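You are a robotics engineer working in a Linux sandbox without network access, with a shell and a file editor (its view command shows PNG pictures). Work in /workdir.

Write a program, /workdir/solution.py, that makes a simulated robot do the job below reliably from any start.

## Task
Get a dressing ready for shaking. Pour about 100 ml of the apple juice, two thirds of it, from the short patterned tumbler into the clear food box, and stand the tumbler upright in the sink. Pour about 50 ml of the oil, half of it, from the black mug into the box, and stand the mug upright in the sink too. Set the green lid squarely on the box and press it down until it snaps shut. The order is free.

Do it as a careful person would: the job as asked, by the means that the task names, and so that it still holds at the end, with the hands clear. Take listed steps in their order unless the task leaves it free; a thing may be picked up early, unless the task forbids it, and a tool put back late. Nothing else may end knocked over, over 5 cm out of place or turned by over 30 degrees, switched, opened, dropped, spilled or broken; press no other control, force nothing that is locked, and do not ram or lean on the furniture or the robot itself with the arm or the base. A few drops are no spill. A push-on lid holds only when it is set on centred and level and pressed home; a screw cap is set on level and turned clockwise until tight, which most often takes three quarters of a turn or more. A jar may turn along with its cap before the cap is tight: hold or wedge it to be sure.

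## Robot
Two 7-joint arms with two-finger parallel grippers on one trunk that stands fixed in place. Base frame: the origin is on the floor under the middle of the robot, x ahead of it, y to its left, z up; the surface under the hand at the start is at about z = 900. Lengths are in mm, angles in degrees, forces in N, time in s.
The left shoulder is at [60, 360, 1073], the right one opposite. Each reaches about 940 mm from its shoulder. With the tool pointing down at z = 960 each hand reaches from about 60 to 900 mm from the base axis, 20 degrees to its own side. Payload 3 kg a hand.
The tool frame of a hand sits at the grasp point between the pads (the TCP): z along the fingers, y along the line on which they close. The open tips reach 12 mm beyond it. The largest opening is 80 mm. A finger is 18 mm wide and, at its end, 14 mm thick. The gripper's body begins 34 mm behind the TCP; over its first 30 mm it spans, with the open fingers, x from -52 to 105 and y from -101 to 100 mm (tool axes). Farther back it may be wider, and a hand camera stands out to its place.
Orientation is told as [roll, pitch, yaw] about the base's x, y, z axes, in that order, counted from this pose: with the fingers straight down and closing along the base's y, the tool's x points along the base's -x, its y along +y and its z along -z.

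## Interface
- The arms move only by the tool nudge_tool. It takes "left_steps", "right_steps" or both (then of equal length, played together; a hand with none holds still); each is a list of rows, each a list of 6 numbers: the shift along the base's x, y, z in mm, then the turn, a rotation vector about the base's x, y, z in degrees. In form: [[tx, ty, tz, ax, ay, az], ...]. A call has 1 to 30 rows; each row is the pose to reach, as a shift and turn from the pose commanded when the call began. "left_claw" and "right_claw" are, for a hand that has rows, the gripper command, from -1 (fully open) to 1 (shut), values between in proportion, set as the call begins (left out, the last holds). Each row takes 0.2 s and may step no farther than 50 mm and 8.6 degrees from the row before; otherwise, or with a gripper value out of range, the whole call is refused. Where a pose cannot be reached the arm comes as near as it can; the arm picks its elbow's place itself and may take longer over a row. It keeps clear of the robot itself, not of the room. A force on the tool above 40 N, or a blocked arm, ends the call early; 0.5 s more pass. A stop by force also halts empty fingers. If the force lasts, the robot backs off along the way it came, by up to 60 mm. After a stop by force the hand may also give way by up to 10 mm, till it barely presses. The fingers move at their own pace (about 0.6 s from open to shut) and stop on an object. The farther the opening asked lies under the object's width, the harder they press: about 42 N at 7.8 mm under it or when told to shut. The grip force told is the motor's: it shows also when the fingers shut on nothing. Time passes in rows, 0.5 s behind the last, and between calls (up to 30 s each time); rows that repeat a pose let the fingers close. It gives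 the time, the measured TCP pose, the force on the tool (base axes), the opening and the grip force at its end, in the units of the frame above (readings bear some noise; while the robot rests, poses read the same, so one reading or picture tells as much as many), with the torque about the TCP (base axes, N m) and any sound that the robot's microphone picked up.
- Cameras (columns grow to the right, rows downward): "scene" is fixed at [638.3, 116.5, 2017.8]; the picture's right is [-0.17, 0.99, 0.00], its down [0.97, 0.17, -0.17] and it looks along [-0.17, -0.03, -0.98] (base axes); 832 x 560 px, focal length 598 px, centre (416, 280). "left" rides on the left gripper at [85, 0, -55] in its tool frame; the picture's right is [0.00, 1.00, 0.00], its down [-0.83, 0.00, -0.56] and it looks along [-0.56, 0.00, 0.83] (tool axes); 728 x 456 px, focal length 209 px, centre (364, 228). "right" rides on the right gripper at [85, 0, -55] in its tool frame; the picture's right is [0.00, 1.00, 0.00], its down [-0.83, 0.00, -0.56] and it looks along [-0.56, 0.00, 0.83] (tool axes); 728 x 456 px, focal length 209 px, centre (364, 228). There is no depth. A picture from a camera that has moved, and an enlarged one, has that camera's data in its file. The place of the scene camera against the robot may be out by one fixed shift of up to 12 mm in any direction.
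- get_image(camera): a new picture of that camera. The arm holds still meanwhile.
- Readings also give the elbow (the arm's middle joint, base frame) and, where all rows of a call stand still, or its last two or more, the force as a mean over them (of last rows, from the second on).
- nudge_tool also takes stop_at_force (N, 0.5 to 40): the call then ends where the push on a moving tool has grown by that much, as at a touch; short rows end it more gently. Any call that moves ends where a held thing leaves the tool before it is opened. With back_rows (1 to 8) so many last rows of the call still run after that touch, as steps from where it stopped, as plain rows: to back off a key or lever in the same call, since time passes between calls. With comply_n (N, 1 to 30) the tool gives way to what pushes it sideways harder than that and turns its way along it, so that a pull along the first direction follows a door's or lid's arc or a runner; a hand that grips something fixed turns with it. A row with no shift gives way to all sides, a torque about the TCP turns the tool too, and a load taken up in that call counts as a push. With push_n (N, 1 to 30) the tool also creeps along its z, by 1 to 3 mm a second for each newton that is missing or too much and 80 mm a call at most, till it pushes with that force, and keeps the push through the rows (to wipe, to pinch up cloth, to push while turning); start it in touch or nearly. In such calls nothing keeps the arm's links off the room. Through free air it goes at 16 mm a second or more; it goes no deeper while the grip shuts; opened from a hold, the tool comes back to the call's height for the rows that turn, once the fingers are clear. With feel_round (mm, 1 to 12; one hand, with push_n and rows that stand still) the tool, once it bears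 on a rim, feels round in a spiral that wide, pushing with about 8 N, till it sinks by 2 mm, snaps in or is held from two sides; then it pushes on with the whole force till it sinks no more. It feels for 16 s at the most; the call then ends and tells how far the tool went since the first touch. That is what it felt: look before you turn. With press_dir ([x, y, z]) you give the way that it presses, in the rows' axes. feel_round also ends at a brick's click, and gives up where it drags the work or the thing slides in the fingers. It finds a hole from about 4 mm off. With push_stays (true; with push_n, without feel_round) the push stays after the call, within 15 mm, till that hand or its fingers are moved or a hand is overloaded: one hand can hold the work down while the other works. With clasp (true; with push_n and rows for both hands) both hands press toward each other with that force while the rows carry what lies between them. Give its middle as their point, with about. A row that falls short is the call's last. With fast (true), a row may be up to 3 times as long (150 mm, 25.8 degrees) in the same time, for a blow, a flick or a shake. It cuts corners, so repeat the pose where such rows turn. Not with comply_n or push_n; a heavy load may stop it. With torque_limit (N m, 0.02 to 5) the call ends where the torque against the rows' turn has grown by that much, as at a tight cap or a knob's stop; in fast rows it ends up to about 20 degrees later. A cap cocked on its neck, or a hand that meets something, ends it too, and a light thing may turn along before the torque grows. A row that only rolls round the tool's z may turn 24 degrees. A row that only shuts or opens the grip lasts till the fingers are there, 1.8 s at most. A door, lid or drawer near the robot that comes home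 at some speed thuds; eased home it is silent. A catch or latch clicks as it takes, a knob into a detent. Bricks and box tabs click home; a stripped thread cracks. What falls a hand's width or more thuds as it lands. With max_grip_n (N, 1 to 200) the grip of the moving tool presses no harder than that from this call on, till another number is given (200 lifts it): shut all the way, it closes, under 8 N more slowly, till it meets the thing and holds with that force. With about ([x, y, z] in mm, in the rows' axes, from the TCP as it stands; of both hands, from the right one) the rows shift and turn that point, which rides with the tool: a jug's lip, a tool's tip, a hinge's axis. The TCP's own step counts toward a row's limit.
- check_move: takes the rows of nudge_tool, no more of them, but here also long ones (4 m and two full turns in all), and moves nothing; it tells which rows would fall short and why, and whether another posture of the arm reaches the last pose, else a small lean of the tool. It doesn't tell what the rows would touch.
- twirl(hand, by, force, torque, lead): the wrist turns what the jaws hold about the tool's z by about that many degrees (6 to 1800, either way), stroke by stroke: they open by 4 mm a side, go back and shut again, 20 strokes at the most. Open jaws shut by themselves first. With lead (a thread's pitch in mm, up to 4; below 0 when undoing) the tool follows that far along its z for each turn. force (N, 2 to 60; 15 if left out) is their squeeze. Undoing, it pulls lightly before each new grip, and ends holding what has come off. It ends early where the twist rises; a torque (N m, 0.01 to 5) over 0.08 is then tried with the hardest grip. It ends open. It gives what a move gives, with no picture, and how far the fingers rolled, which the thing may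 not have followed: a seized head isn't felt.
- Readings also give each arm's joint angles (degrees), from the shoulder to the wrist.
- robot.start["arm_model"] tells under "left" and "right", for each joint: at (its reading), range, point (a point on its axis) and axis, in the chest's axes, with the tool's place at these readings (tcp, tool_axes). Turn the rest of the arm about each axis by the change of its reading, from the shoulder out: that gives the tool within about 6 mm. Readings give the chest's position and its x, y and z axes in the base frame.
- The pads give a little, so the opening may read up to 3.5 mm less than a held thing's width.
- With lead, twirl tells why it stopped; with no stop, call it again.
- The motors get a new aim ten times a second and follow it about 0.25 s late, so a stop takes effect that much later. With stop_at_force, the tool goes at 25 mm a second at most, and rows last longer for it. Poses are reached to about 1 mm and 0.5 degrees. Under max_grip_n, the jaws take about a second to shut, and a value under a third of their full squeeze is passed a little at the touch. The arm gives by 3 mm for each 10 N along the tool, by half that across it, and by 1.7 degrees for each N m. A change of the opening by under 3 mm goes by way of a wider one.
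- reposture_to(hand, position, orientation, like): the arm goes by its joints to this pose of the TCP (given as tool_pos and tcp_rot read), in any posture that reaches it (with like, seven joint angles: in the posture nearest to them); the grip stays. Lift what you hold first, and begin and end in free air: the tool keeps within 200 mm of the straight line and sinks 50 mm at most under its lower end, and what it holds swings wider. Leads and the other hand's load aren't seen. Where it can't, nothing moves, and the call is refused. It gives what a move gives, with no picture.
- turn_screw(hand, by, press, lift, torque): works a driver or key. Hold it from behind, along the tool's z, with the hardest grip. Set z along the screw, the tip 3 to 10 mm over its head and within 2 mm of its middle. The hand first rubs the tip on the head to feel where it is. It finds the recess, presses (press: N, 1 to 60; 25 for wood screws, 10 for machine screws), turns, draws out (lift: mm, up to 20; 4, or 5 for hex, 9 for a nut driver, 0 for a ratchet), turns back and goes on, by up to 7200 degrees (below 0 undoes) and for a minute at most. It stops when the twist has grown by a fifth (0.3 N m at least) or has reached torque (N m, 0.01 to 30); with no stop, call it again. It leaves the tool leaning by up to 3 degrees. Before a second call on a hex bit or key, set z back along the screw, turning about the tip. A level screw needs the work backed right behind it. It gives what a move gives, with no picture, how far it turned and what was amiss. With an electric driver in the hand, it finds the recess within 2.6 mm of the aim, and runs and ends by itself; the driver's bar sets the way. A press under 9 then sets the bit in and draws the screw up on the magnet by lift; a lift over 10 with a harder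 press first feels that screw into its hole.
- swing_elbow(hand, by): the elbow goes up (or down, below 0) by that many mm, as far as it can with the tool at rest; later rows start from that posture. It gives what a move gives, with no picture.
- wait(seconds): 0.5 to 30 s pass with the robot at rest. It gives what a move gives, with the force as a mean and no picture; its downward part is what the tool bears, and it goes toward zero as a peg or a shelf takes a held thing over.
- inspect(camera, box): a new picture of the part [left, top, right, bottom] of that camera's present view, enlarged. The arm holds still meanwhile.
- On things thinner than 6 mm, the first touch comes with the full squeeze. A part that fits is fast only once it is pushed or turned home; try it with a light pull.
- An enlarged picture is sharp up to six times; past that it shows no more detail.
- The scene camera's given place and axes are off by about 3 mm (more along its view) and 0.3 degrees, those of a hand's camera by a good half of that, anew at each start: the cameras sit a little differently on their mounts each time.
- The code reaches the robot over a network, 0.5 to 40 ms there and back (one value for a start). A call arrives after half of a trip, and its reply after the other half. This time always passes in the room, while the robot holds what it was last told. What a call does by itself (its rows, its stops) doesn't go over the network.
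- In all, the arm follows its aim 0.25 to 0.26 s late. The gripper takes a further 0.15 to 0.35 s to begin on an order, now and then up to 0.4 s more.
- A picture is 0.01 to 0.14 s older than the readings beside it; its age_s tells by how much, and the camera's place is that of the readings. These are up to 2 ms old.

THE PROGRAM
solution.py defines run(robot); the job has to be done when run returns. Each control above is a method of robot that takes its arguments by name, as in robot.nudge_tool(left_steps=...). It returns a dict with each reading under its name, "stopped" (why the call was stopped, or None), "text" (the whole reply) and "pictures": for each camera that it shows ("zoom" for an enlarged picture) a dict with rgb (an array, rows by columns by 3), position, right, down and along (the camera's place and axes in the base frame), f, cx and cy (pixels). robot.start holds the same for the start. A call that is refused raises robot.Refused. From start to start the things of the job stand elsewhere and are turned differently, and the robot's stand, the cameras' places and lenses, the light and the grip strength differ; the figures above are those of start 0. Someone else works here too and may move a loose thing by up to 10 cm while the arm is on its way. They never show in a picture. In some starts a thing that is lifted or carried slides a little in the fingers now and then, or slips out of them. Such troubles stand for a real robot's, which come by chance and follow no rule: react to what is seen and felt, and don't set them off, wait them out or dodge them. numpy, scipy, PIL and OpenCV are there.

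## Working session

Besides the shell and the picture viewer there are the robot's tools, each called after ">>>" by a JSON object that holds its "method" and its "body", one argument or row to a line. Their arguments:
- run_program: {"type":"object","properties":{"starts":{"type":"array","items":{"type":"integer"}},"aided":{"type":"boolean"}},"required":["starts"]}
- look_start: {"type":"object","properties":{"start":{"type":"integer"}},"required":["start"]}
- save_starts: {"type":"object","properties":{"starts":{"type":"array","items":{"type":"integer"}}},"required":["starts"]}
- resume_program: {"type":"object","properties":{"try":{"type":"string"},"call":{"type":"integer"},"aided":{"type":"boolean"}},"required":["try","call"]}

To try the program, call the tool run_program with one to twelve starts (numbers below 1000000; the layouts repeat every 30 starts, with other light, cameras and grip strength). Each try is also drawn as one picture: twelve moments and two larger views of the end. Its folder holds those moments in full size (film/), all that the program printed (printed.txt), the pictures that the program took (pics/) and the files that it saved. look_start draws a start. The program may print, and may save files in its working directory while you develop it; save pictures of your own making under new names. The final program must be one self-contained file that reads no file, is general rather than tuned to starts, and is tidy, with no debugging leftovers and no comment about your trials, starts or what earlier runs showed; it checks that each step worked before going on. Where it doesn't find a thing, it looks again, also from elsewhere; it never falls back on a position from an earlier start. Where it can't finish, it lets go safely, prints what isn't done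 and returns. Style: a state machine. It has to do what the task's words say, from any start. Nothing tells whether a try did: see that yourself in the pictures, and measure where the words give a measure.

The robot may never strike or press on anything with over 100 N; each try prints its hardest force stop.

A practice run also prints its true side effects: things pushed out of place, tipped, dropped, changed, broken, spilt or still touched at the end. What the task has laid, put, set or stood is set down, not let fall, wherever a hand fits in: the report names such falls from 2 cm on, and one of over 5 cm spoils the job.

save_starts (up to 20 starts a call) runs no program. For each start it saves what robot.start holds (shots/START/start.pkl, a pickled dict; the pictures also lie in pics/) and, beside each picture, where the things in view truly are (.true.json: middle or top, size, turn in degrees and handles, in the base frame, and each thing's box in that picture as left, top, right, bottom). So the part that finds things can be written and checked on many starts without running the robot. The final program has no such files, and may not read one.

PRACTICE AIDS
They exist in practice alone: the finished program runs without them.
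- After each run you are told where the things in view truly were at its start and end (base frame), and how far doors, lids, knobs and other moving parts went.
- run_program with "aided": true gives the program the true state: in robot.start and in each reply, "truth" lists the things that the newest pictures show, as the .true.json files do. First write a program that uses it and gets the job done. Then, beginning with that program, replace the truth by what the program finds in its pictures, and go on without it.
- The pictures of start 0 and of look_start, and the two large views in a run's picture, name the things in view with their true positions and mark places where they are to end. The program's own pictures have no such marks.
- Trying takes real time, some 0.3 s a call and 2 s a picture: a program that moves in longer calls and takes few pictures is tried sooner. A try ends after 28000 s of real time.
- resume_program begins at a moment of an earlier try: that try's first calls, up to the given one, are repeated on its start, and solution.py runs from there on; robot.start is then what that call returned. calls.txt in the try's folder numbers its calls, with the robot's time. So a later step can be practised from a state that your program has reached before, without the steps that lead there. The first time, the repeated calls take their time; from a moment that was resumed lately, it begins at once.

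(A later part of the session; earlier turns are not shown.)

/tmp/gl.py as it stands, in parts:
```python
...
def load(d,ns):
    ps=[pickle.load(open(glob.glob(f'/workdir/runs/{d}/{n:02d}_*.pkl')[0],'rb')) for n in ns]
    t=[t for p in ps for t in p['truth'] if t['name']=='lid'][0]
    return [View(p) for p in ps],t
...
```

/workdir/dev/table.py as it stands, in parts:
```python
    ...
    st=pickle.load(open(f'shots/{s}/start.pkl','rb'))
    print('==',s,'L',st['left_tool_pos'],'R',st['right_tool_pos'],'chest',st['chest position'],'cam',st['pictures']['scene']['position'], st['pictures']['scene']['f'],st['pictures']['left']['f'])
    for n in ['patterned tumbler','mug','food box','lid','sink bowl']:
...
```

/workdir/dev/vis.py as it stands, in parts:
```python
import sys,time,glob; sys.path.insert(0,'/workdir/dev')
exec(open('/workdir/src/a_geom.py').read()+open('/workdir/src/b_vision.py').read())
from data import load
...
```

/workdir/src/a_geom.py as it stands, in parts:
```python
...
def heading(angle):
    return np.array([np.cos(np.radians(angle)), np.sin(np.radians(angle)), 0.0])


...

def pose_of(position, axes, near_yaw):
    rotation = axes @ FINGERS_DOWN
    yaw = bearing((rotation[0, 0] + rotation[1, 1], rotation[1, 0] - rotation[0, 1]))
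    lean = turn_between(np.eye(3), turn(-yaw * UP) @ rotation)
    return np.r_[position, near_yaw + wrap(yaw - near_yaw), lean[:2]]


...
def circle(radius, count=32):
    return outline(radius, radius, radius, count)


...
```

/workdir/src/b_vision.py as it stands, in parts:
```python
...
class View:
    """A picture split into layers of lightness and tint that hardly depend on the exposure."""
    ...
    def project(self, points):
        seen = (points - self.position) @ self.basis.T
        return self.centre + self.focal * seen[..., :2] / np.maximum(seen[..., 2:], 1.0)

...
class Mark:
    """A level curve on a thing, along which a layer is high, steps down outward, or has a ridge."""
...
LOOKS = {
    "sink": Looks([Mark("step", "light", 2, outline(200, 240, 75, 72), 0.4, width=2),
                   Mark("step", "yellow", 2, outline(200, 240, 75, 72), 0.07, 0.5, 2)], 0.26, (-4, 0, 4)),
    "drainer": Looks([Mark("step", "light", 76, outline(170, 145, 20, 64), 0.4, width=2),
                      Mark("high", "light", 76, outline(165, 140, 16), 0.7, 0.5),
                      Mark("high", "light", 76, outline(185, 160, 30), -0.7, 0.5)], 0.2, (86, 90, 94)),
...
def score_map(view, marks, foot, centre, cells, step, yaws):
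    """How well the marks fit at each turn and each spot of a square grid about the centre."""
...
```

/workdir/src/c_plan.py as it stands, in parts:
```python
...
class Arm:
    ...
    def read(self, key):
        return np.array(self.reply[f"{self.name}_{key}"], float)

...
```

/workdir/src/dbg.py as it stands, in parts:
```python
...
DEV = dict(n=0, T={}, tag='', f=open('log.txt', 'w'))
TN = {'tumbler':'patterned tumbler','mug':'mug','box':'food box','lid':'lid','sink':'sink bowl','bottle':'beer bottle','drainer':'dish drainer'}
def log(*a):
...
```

```bash
cd /workdir; cat > /tmp/slide.py <<'E'
import pickle,glob,numpy as np,sys
exec(open('/workdir/src/a_geom.py').read()); exec(open('/workdir/src/b_vision.py').read())
ims=[]; errs={'patterned tumbler':[],'mug':[]}
def rim_height(view,xy,zs,cup):
    marks=RIM[cup]
    return np.array([score_map(view,marks,z,xy,2,1.0,(0.0,)).max() for z in zs])
RIM={'patterned tumbler':[Mark("ridge","light",0,circle(40,96),0.1,width=2)],
     'mug':[Mark("ridge","light",0,circle(38.5,96),0.25,width=3),Mark("step","light",-1,circle(36.5,96),-0.4)]}
for f in sorted(glob.glob('runs/0[234][0-9]_start*/*_aim.pkl')):
    if int(f[5:8])<29: continue
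    p=pickle.load(open(f,'rb')); r=p['reply']
    if 'left_tool_pos' not in r or not 2<r['left_grip_width']<10: continue
    if np.linalg.norm(np.array(p['position'])-r['left_tool_pos'])>150: continue
    for x in p['truth']:
        if x['name'] in RIM and x['centre'][2]>960 and x['tilt']<8:
            c=np.array(x['centre'],float); h=93 if x['name']!='mug' else 82
            if x['name']=='mug': c[:2]-=17*heading(x['yaw'])[:2]
            v=View(p); zs=r['left_tool_pos'][2]+np.arange(-10,34.)
            sc=rim_height(v,c[:2],zs,x['name']); true=c[2]+h/2
            e=zs[sc.argmax()]-true; errs[x['name']].append(e)
            far=sc[np.abs(zs-zs[sc.argmax()])>6].max()
            print(f[5:].replace('start',''),x['name'][:4],'depth %.0f'%(true-r['left_tool_pos'][2]),'err %.0f'%e,'sc %.2f next %.2f'%(sc.max(),far))
            if len(sys.argv)>1 and any(k in f for k in sys.argv[1:]):
                im=p['rgb'].copy(); px=v.project(np.c_[circle(40,48)[0]+c[:2],np.full(48,true)])
                for q in px: cv2.circle(im,tuple(np.int32(q)),1,(255,0,0),-1)
                ims.append(im)
if ims: cv2.imwrite('/tmp/slide.png',np.vstack([np.hstack(ims[i:i+2]) for i in range(0,len(ims)//2*2,2)])[...,::-1])
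E
python /tmp/slide.py 036_start31 036_start44 | awk '{printf "%s; ", $0} NR%2==0{print ""}' | sed 's/_aim.pkl//g'
```

```text
029_10/08 patt depth 24 err -20 sc 0.13 next 0.13; 029_10/13 mug depth 30 err -2 sc 0.17 next 0.08; 
029_11/08 patt depth 21 err -22 sc 0.13 next 0.13; 029_11/13 mug depth 19 err 3 sc 0.27 next 0.06; 
029_12/08 patt depth 21 err -29 sc 0.13 next 0.12; 029_12/13 mug depth 18 err 3 sc 0.25 next 0.08; 
029_13/08 patt depth 23 err -25 sc 0.12 next 0.11; 029_13/13 mug depth 28 err 4 sc 0.19 next 0.10; 
029_14/08 patt depth 24 err -1 sc 0.13 next 0.11; 029_14/11 patt depth 24 err 0 sc 0.12 next 0.12; 
029_14/14 patt depth 24 err -23 sc 0.13 next 0.11; 029_14/17 patt depth 25 err -26 sc 0.13 next 0.12; 
029_14/20 patt depth 24 err 0 sc 0.15 next 0.14; 029_14/27 mug depth 22 err -0 sc 0.33 next 0.06; 
029_15/08 patt depth 23 err -5 sc 0.16 next 0.14; 029_15/13 mug depth 28 err -0 sc 0.22 next 0.09; 
029_17/15 patt depth 19 err -2 sc 0.19 next 0.13; 029_17/20 mug depth 26 err -0 sc 0.26 next 0.06; 
029_18/08 patt depth 24 err -33 sc 0.17 next 0.14; 029_18/13 mug depth 29 err 0 sc 0.20 next 0.10; 
030_14/08 patt depth 25 err -22 sc 0.11 next 0.11; 030_14/13 mug depth 24 err 1 sc 0.26 next 0.19; 
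030_19/08 patt depth 24 err -33 sc 0.11 next 0.09; 030_19/13 mug depth 28 err 3 sc 0.23 next 0.08; 
030_20/08 patt depth 25 err -28 sc 0.14 next 0.13; 030_20/13 mug depth 29 err 2 sc 0.19 next 0.06; 
030_21/08 patt depth 24 err 1 sc 0.14 next 0.14; 030_21/13 mug depth 29 err 1 sc 0.20 next 0.08; 
030_22/08 patt depth 25 err 2 sc 0.16 next 0.15; 030_22/13 mug depth 28 err 1 sc 0.20 next 0.11; 
030_23/08 patt depth 17 err -22 sc 0.14 next 0.14; 030_23/13 mug depth 26 err 0 sc 0.15 next 0.04; 
030_24/08 patt depth 23 err -30 sc 0.12 next 0.12; 030_24/13 mug depth 29 err 0 sc 0.21 next 0.08; 
030_25/08 patt depth 22 err -27 sc 0.12 next 0.11; 030_25/13 mug depth 28 err -1 sc 0.21 next 0.10; 
030_26/08 patt depth 23 err 1 sc 0.17 next 0.14; 030_26/13 mug depth 22 err 5 sc 0.28 next 0.19; 
030_4/08 patt depth 24 err -1 sc 0.11 next 0.10; 030_4/13 mug depth 19 err 0 sc 0.28 next 0.08; 
036_27/08 patt depth 22 err -30 sc 0.14 next 0.12; 036_27/14 mug depth 29 err -1 sc 0.19 next 0.09; 
036_28/08 patt depth 24 err -27 sc 0.13 next 0.12; 036_28/14 mug depth 28 err 2 sc 0.19 next 0.11; 
036_29/08 patt depth 24 err -15 sc 0.17 next 0.12; 036_29/14 mug depth 27 err -0 sc 0.20 next 0.11; 
036_30/08 patt depth 23 err -0 sc 0.13 next 0.12; 036_30/14 mug depth 29 err 3 sc 0.17 next 0.10; 
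036_31/08 patt depth 3 err -1 sc 0.17 next 0.13; 036_31/14 mug depth 29 err 1 sc 0.19 next 0.09; 
036_33/08 patt depth 24 err -3 sc 0.14 next 0.11; 036_33/14 mug depth 28 err 2 sc 0.21 next 0.11; 
036_35/08 patt depth 24 err -30 sc 0.12 next 0.12; 036_35/14 mug depth 28 err 0 sc 0.15 next 0.10; 
036_41/14 patt depth 21 err -28 sc 0.16 next 0.15; 036_41/19 mug depth 22 err 5 sc 0.38 next 0.29; 
036_43/08 patt depth 22 err -5 sc 0.11 next 0.10; 036_43/14 mug depth 28 err 0 sc 0.18 next 0.10; 
036_44/08 patt depth 22 err -22 sc 0.16 next 0.12; 036_44/14 mug depth 19 err 4 sc 0.29 next 0.20; 
036_49/08 patt depth 24 err -20 sc 0.14 next 0.14; 036_49/14 mug depth 29 err 0 sc 0.20 next 0.13; 
036_52/08 patt depth 24 err 0 sc 0.16 next 0.15; 036_52/14 mug depth 29 err 0 sc 0.16 next 0.12; 
046_12/09 patt depth 9 err 1 sc 0.27 next 0.11; 046_12/10 patt depth 9 err 1 sc 0.24 next 0.14; 
046_12/17 mug depth 27 err 1 sc 0.20 next 0.04; 046_12/18 mug depth 27 err 1 sc 0.21 next 0.06; 
046_2/09 patt depth 25 err -34 sc 0.12 next 0.11; 046_2/16 mug depth 30 err 2 sc 0.15 next 0.08; 
046_2/17 mug depth 29 err 3 sc 0.15 next 0.07; 046_22/09 patt depth 24 err 3 sc 0.13 next 0.13; 
046_22/17 mug depth 29 err 1 sc 0.17 next 0.13; 046_22/18 mug depth 30 err 1 sc 0.19 next 0.12; 
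046_5/09 patt depth 24 err -1 sc 0.13 next 0.11; 046_5/10 patt depth 23 err -0 sc 0.16 next 0.13; 
046_5/17 mug depth 28 err 1 sc 0.21 next 0.09; 046_5/18 mug depth 28 err 1 sc 0.18 next 0.11; 
```

View /tmp/slide.png

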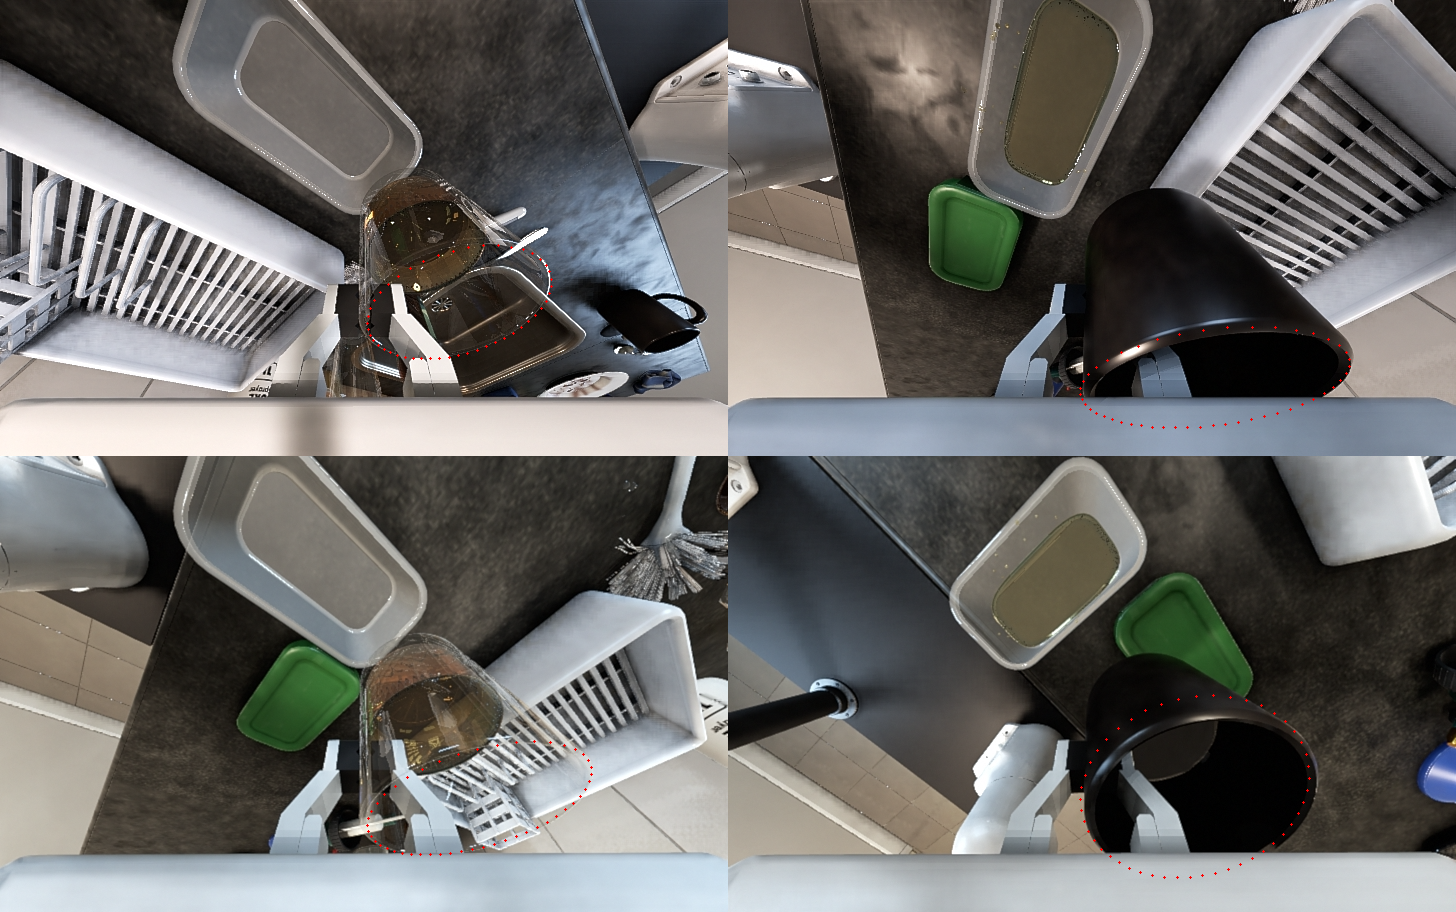

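```bash
cd /workdir; python - <<'E'
s=open('/tmp/slide.py').read()
s=s.replace("marks=RIM[cup]","marks=LOOKS['mug' if cup=='mug' else 'tumbler'].marks; zs=zs-(82 if cup=='mug' else 93)")
s+="\nfor k,e in errs.items(): print(k,np.sort(np.round(e)))\n"
s=s.replace("            print(f[5:]","            if abs(e)>4 or true-r['left_tool_pos'][2]<18: print(f[5:]")
open('/tmp/slide2.py','w').write(s)
E
python /tmp/slide2.py
```

```text
029_10/13_aim.pkl mug depth 30 err -9 sc 0.23 next 0.21
029_12/08_aim.pkl patt depth 21 err -16 sc 0.32 next 0.31
029_12/13_aim.pkl mug depth 18 err 2 sc 0.30 next 0.13
029_14/08_aim.pkl patt depth 24 err -11 sc 0.34 next 0.33
029_14/11_aim.pkl patt depth 24 err -12 sc 0.34 next 0.33
029_14/14_aim.pkl patt depth 24 err -26 sc 0.34 next 0.34
029_14/17_aim.pkl patt depth 25 err -32 sc 0.35 next 0.34
029_14/20_aim.pkl patt depth 24 err -26 sc 0.34 next 0.31
029_15/08_aim.pkl patt depth 23 err -5 sc 0.39 next 0.36
029_15/13_aim.pkl mug depth 28 err -12 sc 0.27 next 0.25
029_18/08_aim.pkl patt depth 24 err -25 sc 0.38 next 0.36
029_18/13_aim.pkl mug depth 29 err -9 sc 0.25 next 0.20
030_14/08_aim.pkl patt depth 25 err -35 sc 0.30 next 0.29
030_19/08_aim.pkl patt depth 24 err -34 sc 0.38 next 0.35
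030_20/13_aim.pkl mug depth 29 err -39 sc 0.14 next 0.13
030_21/13_aim.pkl mug depth 29 err -36 sc 0.23 next 0.22
030_22/13_aim.pkl mug depth 28 err -6 sc 0.27 next 0.23
030_23/08_aim.pkl patt depth 17 err 1 sc 0.43 next 0.37
030_24/08_aim.pkl patt depth 23 err -4 sc 0.34 next 0.31
030_25/08_aim.pkl patt depth 22 err -21 sc 0.34 next 0.33
030_25/13_aim.pkl mug depth 28 err -9 sc 0.26 next 0.23
030_26/13_aim.pkl mug depth 22 err 5 sc 0.28 next 0.27
030_4/08_aim.pkl patt depth 24 err -25 sc 0.37 next 0.36
036_27/14_aim.pkl mug depth 29 err -39 sc 0.26 next 0.23
036_28/14_aim.pkl mug depth 28 err -7 sc 0.23 next 0.18
036_29/08_aim.pkl patt depth 24 err -34 sc 0.32 next 0.31
036_29/14_aim.pkl mug depth 27 err -10 sc 0.26 next 0.21
036_30/14_aim.pkl mug depth 29 err -7 sc 0.25 next 0.24
036_31/08_aim.pkl patt depth 3 err -3 sc 0.42 next 0.35
036_31/14_aim.pkl mug depth 29 err -8 sc 0.23 next 0.19
036_33/08_aim.pkl patt depth 24 err -4 sc 0.26 next 0.25
036_35/14_aim.pkl mug depth 28 err -8 sc 0.23 next 0.20
036_41/14_aim.pkl patt depth 21 err -31 sc 0.38 next 0.36
036_41/19_aim.pkl mug depth 22 err 5 sc 0.34 next 0.30
036_43/08_aim.pkl patt depth 22 err -5 sc 0.35 next 0.32
036_43/14_aim.pkl mug depth 28 err -11 sc 0.26 next 0.23
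036_44/08_aim.pkl patt depth 22 err -24 sc 0.33 next 0.33
036_44/14_aim.pkl mug depth 19 err 4 sc 0.29 next 0.21
036_49/08_aim.pkl patt depth 24 err -23 sc 0.31 next 0.31
036_49/14_aim.pkl mug depth 29 err -8 sc 0.28 next 0.24
036_52/14_aim.pkl mug depth 29 err -8 sc 0.29 next 0.23
046_12/09_aim.pkl patt depth 9 err 1 sc 0.50 next 0.36
046_12/10_aim.pkl patt depth 9 err -0 sc 0.48 next 0.34
046_2/09_aim.pkl patt depth 25 err -15 sc 0.33 next 0.33
046_2/16_aim.pkl mug depth 30 err -35 sc 0.25 next 0.22
046_2/17_aim.pkl mug depth 29 err -34 sc 0.23 next 0.23
046_22/09_aim.pkl patt depth 24 err -34 sc 0.38 next 0.37
046_22/17_aim.pkl mug depth 29 err -6 sc 0.29 next 0.22
046_22/18_aim.pkl mug depth 30 err -7 sc 0.27 next 0.22
046_5/17_aim.pkl mug depth 28 err -38 sc 0.25 next 0.22
046_5/18_aim.pkl mug depth 28 err -38 sc 0.26 next 0.24
patterned tumbler [-35. -34. -34. -34. -32. -31. -26. -26. -25. -25. -24. -23. -21. -16.
 -15. -12. -11.  -5.  -5.  -4.  -4.  -4.  -3.  -3.  -2.  -2.  -2.  -2.
  -1.  -1.  -1.  -1.  -0.  -0.   1.   1.   1.   2.   2.   2.]
mug [-39. -39. -38. -38. -36. -35. -34. -12. -11. -10.  -9.  -9.  -9.  -8.
  -8.  -8.  -8.  -7.  -7.  -7.  -6.  -6.  -3.  -2.  -2.  -2.  -2.  -0.
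   0.  -0.   1.   1.   2.   2.   3.   4.   5.   5.]
```

```bash
cd /workdir; cat build.sh; ./build.sh final; wc solution.py; ls runs | tail -5; ls src dev
```

```text
#!/bin/bash
# build.sh MODE : dev build;  build.sh final : strips the dev lines
cd /workdir/src
if [ "$1" = final ]; then cat a_geom.py b_vision.py c_plan.py d_job.py | grep -v '# DEV$' > ../solution.py
else (cat a_geom.py b_vision.py c_plan.py; echo "MODE='$1'"; cat dbg.py d_job.py) > ../solution.py; fi
python -m py_compile ../solution.py && (python -m pyflakes ../solution.py 2>/dev/null; wc -l ../solution.py)
1492 ../solution.py
 1492  8384 70233 solution.py
047_start5
047_start9
048_start14
048_start2
048_start4
dev:
base.py
data.py
kin.py
lid2.py
m.png
m2.png
mont.py
moves.py
mp.py
plan_test.py
s.sh
slides.py
t.py
t2.py
t3.py
table.py
vis.py

src:
a_geom.py
b_vision.py
c_plan.py
d_job.py
dbg.py
x_aided1.py
x_aided2.py
x_aided3.py
```

```bash
cd /workdir; sed -n 1,420p solution.py
```

```text
"""Pour juice and oil into the food box, stand both cups in the sink and snap the lid on.

The left hand pinches each cup by its rim and pours by weight; the right hand sets the lid.
Everything is found with the hand cameras. Lengths are in mm, angles in degrees, forces in N.
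"""
from dataclasses import dataclass

import cv2
import numpy as np
from scipy.ndimage import gaussian_filter1d
from scipy.optimize import least_squares
from scipy.spatial.transform import Rotation

COUNTER = 900.0
SINK_FLOOR = COUNTER - 150.0
BOX_TOP = COUNTER + 61.0
LID_ON_COUNTER = COUNTER + 12.7  # heights of the lid's middle
LID_ON_RIM = BOX_TOP + 8.5
GRAMS_PER_N = 1000 / 9.81
FINGERS_DOWN = np.diag([-1.0, 1.0, -1.0])
CAMERA = np.array([85.0, 0.0, -55.0])  # in the tool frame
UP = np.array([0.0, 0.0, 1.0])


@dataclass(frozen=True)
class Cup:
    name: str
    liquid: str
    radius: float  # at the rim
    height: float
    taper: float  # lean of the wall
    depth: float  # of the pinch under the rim
    density: float  # g per ml
    dose: float  # ml to pour
    tilt: float  # at which about that much has run out
    ml_per_degree: float
    weighing: float  # seconds
    sink_side: int  # the half of the sink that it goes to


TUMBLER = Cup("tumbler", "juice", 41.0, 93.0, 5.0, 23.0, 1.04, 100.0, 70.0, 4.6, 15.0, -1)
MUG = Cup("mug", "oil", 40.0, 82.0, 0.0, 29.0, 0.92, 50.0, 71.0, 3.9, 30.0, 1)


class Trouble(Exception):
    """A step did not work."""


# ---------------------------------------------------------------------------------- geometry
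# A pose is [x, y, z, yaw, lean x, lean y]: fingers down, leaned about a level axis, then yawed.

def wrap(angle, period=360.0):
    return (angle + period / 2) % period - period / 2


def heading(angle):
    return np.array([np.cos(np.radians(angle)), np.sin(np.radians(angle)), 0.0])


def bearing(vector):
    return np.degrees(np.arctan2(vector[1], vector[0]))


def distance(first, second):
    return float(np.linalg.norm(np.subtract(first[:2], second[:2])))


def turn(rotation_vector):
    return Rotation.from_rotvec(np.radians(rotation_vector)).as_matrix()


def turn_between(start, end):
    return np.degrees(Rotation.from_matrix(end @ np.swapaxes(start, -1, -2)).as_rotvec())


def axes_of(poses):
    poses = np.asarray(poses, float)
    flat = poses.reshape(-1, 6)
    lean = np.c_[flat[:, 4:], np.zeros(len(flat))]
    axes = turn(flat[:, 3:4] * UP) @ turn(lean) @ FINGERS_DOWN
    return axes.reshape(poses.shape[:-1] + (3, 3))


def pose_of(position, axes, near_yaw):
    rotation = axes @ FINGERS_DOWN
    yaw = bearing((rotation[0, 0] + rotation[1, 1], rotation[1, 0] - rotation[0, 1]))
    lean = turn_between(np.eye(3), turn(-yaw * UP) @ rotation)
    return np.r_[position, near_yaw + wrap(yaw - near_yaw), lean[:2]]


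def at_height(pose, z):
    return np.r_[pose[:2], z, pose[3:]]


def shifted(pose, shift):
    return np.r_[pose[:3] + shift, pose[3:]]


def drawn_back(pose, way):
    return shifted(pose, -way * axes_of(pose)[:, 2])


def outline(length, width, corner, count=48):
    """Evenly spaced points and outward normals of a rounded rectangle with these half sizes."""
    angles = np.radians(np.concatenate([np.linspace(a, a + 90, 16) for a in range(0, 361, 90)])[:65])
    normals = np.c_[np.cos(angles), np.sin(angles)]
    quadrants = np.repeat([(1, 1), (-1, 1), (-1, -1), (1, -1), (1, 1)], 16, 0)[:65]
    points = quadrants * [length - corner, width - corner] + corner * normals
    way = np.r_[0, np.cumsum(np.linalg.norm(np.diff(points, axis=0), axis=1))]
    stops = (np.arange(count) + 0.5) / count * way[-1]
    return [np.stack([np.interp(stops, way, column) for column in curve.T], 1) for curve in (points, normals)]


def circle(radius, count=32):
    return outline(radius, radius, radius, count)


def beads(curve, z, radius):
    """Spheres [x, y, z, radius] along a level curve."""
    return np.c_[curve[0], np.tile([z, radius], (len(curve[0]), 1))]


@dataclass
class Place:
    """Where a thing stands: its middle and its turn (long side, or handle)."""
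    xy: np.ndarray
    yaw: float = 0.0

    def point(self, along=0.0, across=0.0, z=0.0):
        return np.r_[self.xy, z] + along * heading(self.yaw) + across * heading(self.yaw + 90)

    def frame(self, z):
        return Frame(self.point(z=z), turn(self.yaw * UP))

    def gap(self, points, half, corner):
        """Level distance of points from a rounded rectangle standing here; below 0 inside."""
        offset = points[..., :2] - self.xy
        a = np.abs(offset @ heading(self.yaw)[:2]) - half[0] + corner
        b = np.abs(offset @ heading(self.yaw + 90)[:2]) - half[1] + corner
        return np.hypot(np.maximum(a, 0), np.maximum(b, 0)) + np.minimum(np.maximum(a, b), 0) - corner


@dataclass
class Frame:
    """A position and axes in space; a @ b is b, given in a, seen from outside a."""
    origin: np.ndarray
    axes: np.ndarray

    @classmethod
    def of(cls, pose):
        return cls(pose[:3], axes_of(pose))

    def __matmul__(self, other):
        return Frame(self.origin + self.axes @ other.origin, self.axes @ other.axes)

    def turned(self, rotation_vector):
        return Frame(self.origin, self.axes @ turn(rotation_vector))

    def inverse(self):
        return Frame(-self.origin @ self.axes, self.axes.T)

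    def points(self, local):
        return self.origin + np.asarray(local, float) @ self.axes.T

    @property
    def place(self):
        return Place(self.origin[:2], bearing(self.axes[:, 0]))

    @property
    def tilt(self):
        return np.degrees(np.arccos(min(self.axes[2, 2], 1.0)))


# ------------------------------------------------------------------------------------ vision

class View:
    """A picture split into layers of lightness and tint that hardly depend on the exposure."""

    def __init__(self, picture):
        self.position = np.array(picture["position"], float)
        self.basis = np.array([picture["right"], picture["down"], picture["along"]], float)
        self.focal, self.centre = picture["f"], np.array([picture["cx"], picture["cy"]]) - 0.5
        logs = np.log(picture["rgb"].astype(np.float32) + 10)
        cast = np.median(logs - logs[..., 1:2], (0, 1))
        red, green, blue = (logs - np.clip(cast, -0.12, 0.12)).transpose(2, 0, 1)
        light = (red + green + blue) / 3
        self.layers = {"light": light - np.median(light), "green": green - np.maximum(red, blue),
                       "yellow": np.minimum(red, green) - blue, "red": red - green}

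    def project(self, points):
        seen = (points - self.position) @ self.basis.T
        return self.centre + self.focal * seen[..., :2] / np.maximum(seen[..., 2:], 1.0)

    def pixel_size(self, point):
        return max((point - self.position) @ self.basis[2], 30.0) / self.focal

    def sample(self, layer, pixels, blur):
        """The layer at the pixels (rows by columns by 2); NaN outside the picture."""
        soft = cv2.GaussianBlur(self.layers[layer], (0, 0), max(blur, 0.6))
        pixels = np.clip(pixels, -9, 9000).astype(np.float32)
        return cv2.remap(soft, pixels[..., 0], pixels[..., 1], cv2.INTER_LINEAR, borderValue=np.nan)

    def plan(self, layer, centre, line, blur):
        """The layer as seen from straight above, on a level square grid about the centre."""
        grid = centre + np.stack(np.broadcast_arrays(line[:, None], line, 0.0), -1)
        return self.sample(layer, self.project(grid), blur / self.pixel_size(centre))


@dataclass
class Mark:
    """A level curve on a thing, along which a layer is high, steps down outward, or has a ridge."""
    kind: str
    layer: str
    height: float
    curve: list
    contrast: float  # typical; below 0 for the opposite
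    weight: float = 1.0
    width: float = 1.0


@dataclass
class Looks:
    marks: list
    sure: float  # the score from which on it is believed
    yaws: tuple = (0.0,)


def tumbler_looks(poured):
    level = 55 - poured / 3.5
    return Looks([Mark("high", "yellow", level, circle(28, 12), 0.15, 0.5),
                  Mark("high", "yellow", level, circle(12, 6), 0.15, 0.5),
                  Mark("step", "yellow", level, circle(35 - poured / 40), 0.08, width=2),
                  Mark("ridge", "light", 93, circle(40, 48), 0.04, width=2)], 0.40)


LOOKS = {
    "sink": Looks([Mark("step", "light", 2, outline(200, 240, 75, 72), 0.4, width=2),
                   Mark("step", "yellow", 2, outline(200, 240, 75, 72), 0.07, 0.5, 2)], 0.26, (-4, 0, 4)),
    "drainer": Looks([Mark("step", "light", 76, outline(170, 145, 20, 64), 0.4, width=2),
                      Mark("high", "light", 76, outline(165, 140, 16), 0.7, 0.5),
                      Mark("high", "light", 76, outline(185, 160, 30), -0.7, 0.5)], 0.2, (86, 90, 94)),
    "box": Looks([Mark("step", "light", 60, outline(81, 45, 26), 0.2),
                  Mark("ridge", "light", 61, outline(78.5, 42.5, 23.5), 0.1, width=4),
                  Mark("high", "light", 61, outline(72, 36, 20, 24), 0.4, 0.4),
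                  Mark("high", "light", 61, outline(98, 62, 40, 24), -0.6, 0.4)], 0.36, range(0, 180, 6)),
    "lid": Looks([Mark("step", "green", 13, outline(87, 50, 31), 0.15, width=2),
                  Mark("high", "green", 20, outline(70, 33, 20, 24), 0.25)], 0.46, range(0, 180, 10)),
    "mug": Looks([Mark("ridge", "light", 82, circle(38.5), 0.25, width=3),
                  Mark("step", "light", 81, circle(36.5), -0.4),
                  Mark("high", "light", 82, circle(31, 16), -0.5, 0.7)], 0.40),
    "tumbler": tumbler_looks(0.0),
    "glass": Looks([Mark("ridge", "green", 129, circle(41.5, 48), 0.02, width=3),
                    Mark("ridge", "light", 129, circle(41.5, 48), 0.1, 0.5, 3)], 0.21),
    "bottle": Looks([Mark("high", "red", 204, circle(8, 8), 0.3),
                     Mark("step", "red", 203, circle(13, 16), 0.2),
                     Mark("step", "red", 182, circle(14, 16), 0.2),
                     Mark("step", "red", 147, circle(17.5, 16), -0.2),
                     Mark("step", "light", 105, circle(29, 24), -0.3)], 0.235),
}


def strength(value):
    return np.nan_to_num(value / (1 + np.abs(value)))


def score_map(view, marks, foot, centre, cells, step, yaws):
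    """How well the marks fit at each turn and each spot of a square grid about the centre."""
    scores = np.zeros((len(yaws), 2 * cells + 1, 2 * cells + 1), np.float32)
    for mark in marks:
        points, normals = mark.curve
        middle = np.r_[centre, foot + mark.height]
        span = max(mark.width, 1.3 * step, min(1.2 * view.pixel_size(middle), 3.0))
        margin = int((np.linalg.norm(points, axis=1).max() + span) / step) + 2
        line = np.arange(-cells - margin, cells + margin + 1) * step
        plan = view.plan(mark.layer, middle, line, 0.4 * span) / mark.contrast

        def at(offset):
            row, column = margin + np.rint(offset / step).astype(int)
            return plan[row:row + 2 * cells + 1, column:column + 2 * cells + 1]

        for score, yaw in zip(scores, yaws):
            rotation = turn(yaw * UP)[:2, :2].T
            for point, out in zip(points @ rotation, span * normals @ rotation):
                if mark.kind == "high":
                    value = at(point)
                elif mark.kind == "step":
                    value = at(point - out) - at(point + out)
                else:
                    value = np.maximum(at(point) - np.maximum(at(point - out), at(point + out)), 0)
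                score += strength(value) * (mark.weight / len(points))
    return scores / sum(mark.weight for mark in marks)


def locate(views, looks, centre, reach, foot=COUNTER, count=1):
    """The best places of a thing within reach of the centre, each with its score."""

    def best(centre, reach, step, yaws, count=1):
        cells = int(np.ceil(reach / step))
        scores = np.mean([score_map(view, looks.marks, foot, centre, cells, step, yaws) for view in views], 0)
        line = np.arange(-cells, cells + 1) * step
        for _ in range(count):
            k, i, j = np.unravel_index(np.argmax(scores), scores.shape)
            yield Place(centre + np.array([line[i], line[j]]), yaws[k]), float(scores[k, i, j])
            scores[:, np.hypot(line[:, None] - line[i], line - line[j]) < 45] = -1

    coarse = float(np.clip(reach / 60, 2.0, 4.0))
    spread = np.linspace(-1, 1, 5) * np.diff(looks.yaws)[0] if len(looks.yaws) > 1 else np.zeros(1)
    found = [next(best(place.xy, 2 * coarse, 1.5, place.yaw + 0.7 * spread))
             for place, score in best(centre, reach, coarse, looks.yaws, count + 5) if score > -1]
    found.sort(key=lambda pair: -pair[1])
    return [next(best(place.xy, 2.5, 0.6, place.yaw + 0.2 * spread)) for place, _ in found[:count]]


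def handle_evidence(view, xy):
    """For every 1.5 degrees round the mug, how strongly a bar points away from it."""
    line = np.arange(-125, 125, 0.7)
    plan = view.plan("light", np.r_[xy, COUNTER + 68], line, 0.7)
    beside = np.nan_to_num(plan[:, np.abs(line) > 45])
    plan = np.nan_to_num(plan - np.median(beside, 1, keepdims=True))  # without the edges of sink and counter
    radii, angles = np.arange(45, 66, 1.4), np.radians(np.arange(0, 360, 1.5))[:, None]
    columns, rows = ((np.float32(radii * wave(angles)) + 125) / 0.7 for wave in (np.sin, np.cos))
    polar = cv2.remap(plan, columns, rows, cv2.INTER_LINEAR)
    across = np.abs(np.roll(polar, 1, 0) - np.roll(polar, -1, 0))
    along = 2 * np.abs(np.gradient(polar, axis=1))
    return gaussian_filter1d(strength((across - 2 * along) / 0.4).clip(0).mean(1), 3, mode="wrap")


def sight_lid(view, xy):
    """The frame of the lid near xy, however it lies, from its green silhouette; None if it is not there."""
    near = np.r_[xy, COUNTER + 35]
    size = view.pixel_size(near)
    green = cv2.GaussianBlur(view.layers["green"], (0, 0), 1.0)
    contours, _ = cv2.findContours(np.uint8(green > 0.13), cv2.RETR_EXTERNAL, cv2.CHAIN_APPROX_SIMPLE)
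    patches = [contour[:, 0] for contour in contours if cv2.contourArea(contour) * size ** 2 > 3500]
    points, normals = outline(86.0, 49.9, 30.7, 60)
    body = [np.c_[points - inset * normals, np.full(60, z)] for inset, z in ((0, -8.5), (0.2, 6.1), (3.4, 9.3))]
    flaps = [(x, y, z) for x in (-86, 86) for y in (-24.5, 24.5) for z in (0, -18)]
    body, ways = np.vstack([*body, flaps]), circle(1, 48)[1]
    for patch in sorted(patches, key=lambda patch: distance(patch.mean(0), view.project(near))):
        farthest = patch[np.argmax(patch @ ways.T, 0)]
        whole = np.all((farthest > 2) & (farthest < 2 * view.centre - 2), 1)
        reaches = np.sum(farthest * ways, 1)

        def misses(change, guess):
            pixels = view.project((guess @ Frame(change[:3], turn(change[3:]))).points(body))
            return ((pixels @ ways.T).max(0) - reaches)[whole] * size

        if whole.sum() > 20:
            guesses = [Frame(near, turn(yaw * UP) @ turn([roll, 0, 0]))
                       for yaw in (0, 45, 90, 135) for roll in (-145, -35, 35, 145)]
            fits = [(least_squares(misses, np.zeros(6), loss="cauchy", max_nfev=60, args=(guess,)), guess)
                    for guess in guesses]
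            fit, guess = min(fits, key=lambda pair: pair[0].cost)
            lid = guess @ Frame(fit.x[:3], turn(fit.x[3:]))
            if np.median(np.abs(fit.fun)) < 1.0 and COUNTER - 10 < lid.origin[2] < COUNTER + 110:
                return lid
    return None


def fit_lid(view, guess):
    """Fits the lid to its green outline. Returns its frame and the share of the outline that fits."""
    points, normals = outline(86.6, 49.8, 31, 140)
    off_tab = np.abs(points[:, 1]) > 21
    points, normals = points[off_tab], normals[off_tab]
    body = np.array([np.c_[points - inset * normals, np.full(len(points), z)]
                     for inset, z in ((0.0, -8.5), (0.2, 2.8), (4.4, 7.0))])
    index, size = np.arange(len(points)), view.pixel_size(guess.origin)

    def lid(change):
        return guess @ Frame(change[:3], turn(change[3:]))

    def misses(change):
        return np.sum((view.project(lid(change).points(body[level, index])) - edges) * out, 1)[clear] * size

    change = np.zeros(6)
    for search in (12.0, 8.0, 5.0, 3.0, 2.0):
        pixels = view.project(lid(change).points(body))
        tangent = view.project(lid(change).points(body[1] + np.cross(UP, np.c_[normals, 0 * index]))) - pixels[1]
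        out = tangent[:, ::-1] * [-1, 1] / np.maximum(np.linalg.norm(tangent, axis=1), 1e-6)[:, None]
        level = np.sum(pixels * out, -1).argmax(0)
        offsets = np.linspace(-1, 1, 49) * max(search / size, 3.0)
        lines = pixels[level, index][:, None] + offsets[:, None] * out[:, None]
        green = view.sample("green", lines, 1.0)
        edges = lines[index, np.nan_to_num(green[:, :-6] - green[:, 6:]).argmax(1) + 3]
        clear = (green[:, 0] - green[:, -1] > 0.1) & (green[:, -1] < 0.13)
        if clear.sum() < 30:
            return guess, 0.0
        scale = search / 3
        change = least_squares(lambda change: np.r_[scale * np.arctan(misses(change) / scale), 0.05 * change], change).x
    return lid(change), np.sum(np.abs(misses(change)) < 1.0) / len(points)

# ---------------------------------------------------------------------------------- planning

# What each kind of thing fills: (shift along, half length, half width, corner radius, height).
SOLIDS = {
    "tumbler": [(0, 42, 42, 42, 94)],
    "mug": [(0, 41, 41, 41, 83), (55, 20, 8, 5, 78)],
    "box": [(0, 81, 45, 26, 61)],
    "lid": [(0, 88, 50, 30, 27)],
    "bottle": [(0, 30, 30, 30, 115), (0, 25, 25, 25, 134), (0, 19, 19, 19, 160), (0, 15, 15, 15, 208)],
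    "glass": [(0, 43, 43, 43, 130)],
    "drainer": [(0, 170, 145, 20, 78)],
    "sink": [(185, 100, 200, 10, 380), (350, 120, 1200, 10, 400)],  # its tap, and the things along the wall
}

# The robot's own shoulders and mast: (x, y, radius, top).
COLUMNS = {"left": (60, 360, 90, 1200), "right": (60, -360, 90, 1200), "mast": (0, 0, 50, 2000)}

# Spheres [x, y, z, radius] that cover the gripper and wrist, in the tool frame.
HAND_SPHERES = np.array(
    [(0, y, z, 21) for y in np.linspace(-82, 82, 9) for z in (-54, -82)]
    + [(0, y, -105, 32) for y in (-60, -30, 0, 30, 60)]
    + [(0, y, z, 11) for y in (-20, 20) for z in (2, -22)]
    + [(-36, 0, -62, 20), (91, 8, -66, 20), (91, -8, -66, 20), (58, 0, -86, 15)]
    + [(0, 0, z, 46) for z in (-140, -175, -210, -245)], float)


class Room:
    """The things found so far, and how near a set of spheres comes to them."""
```

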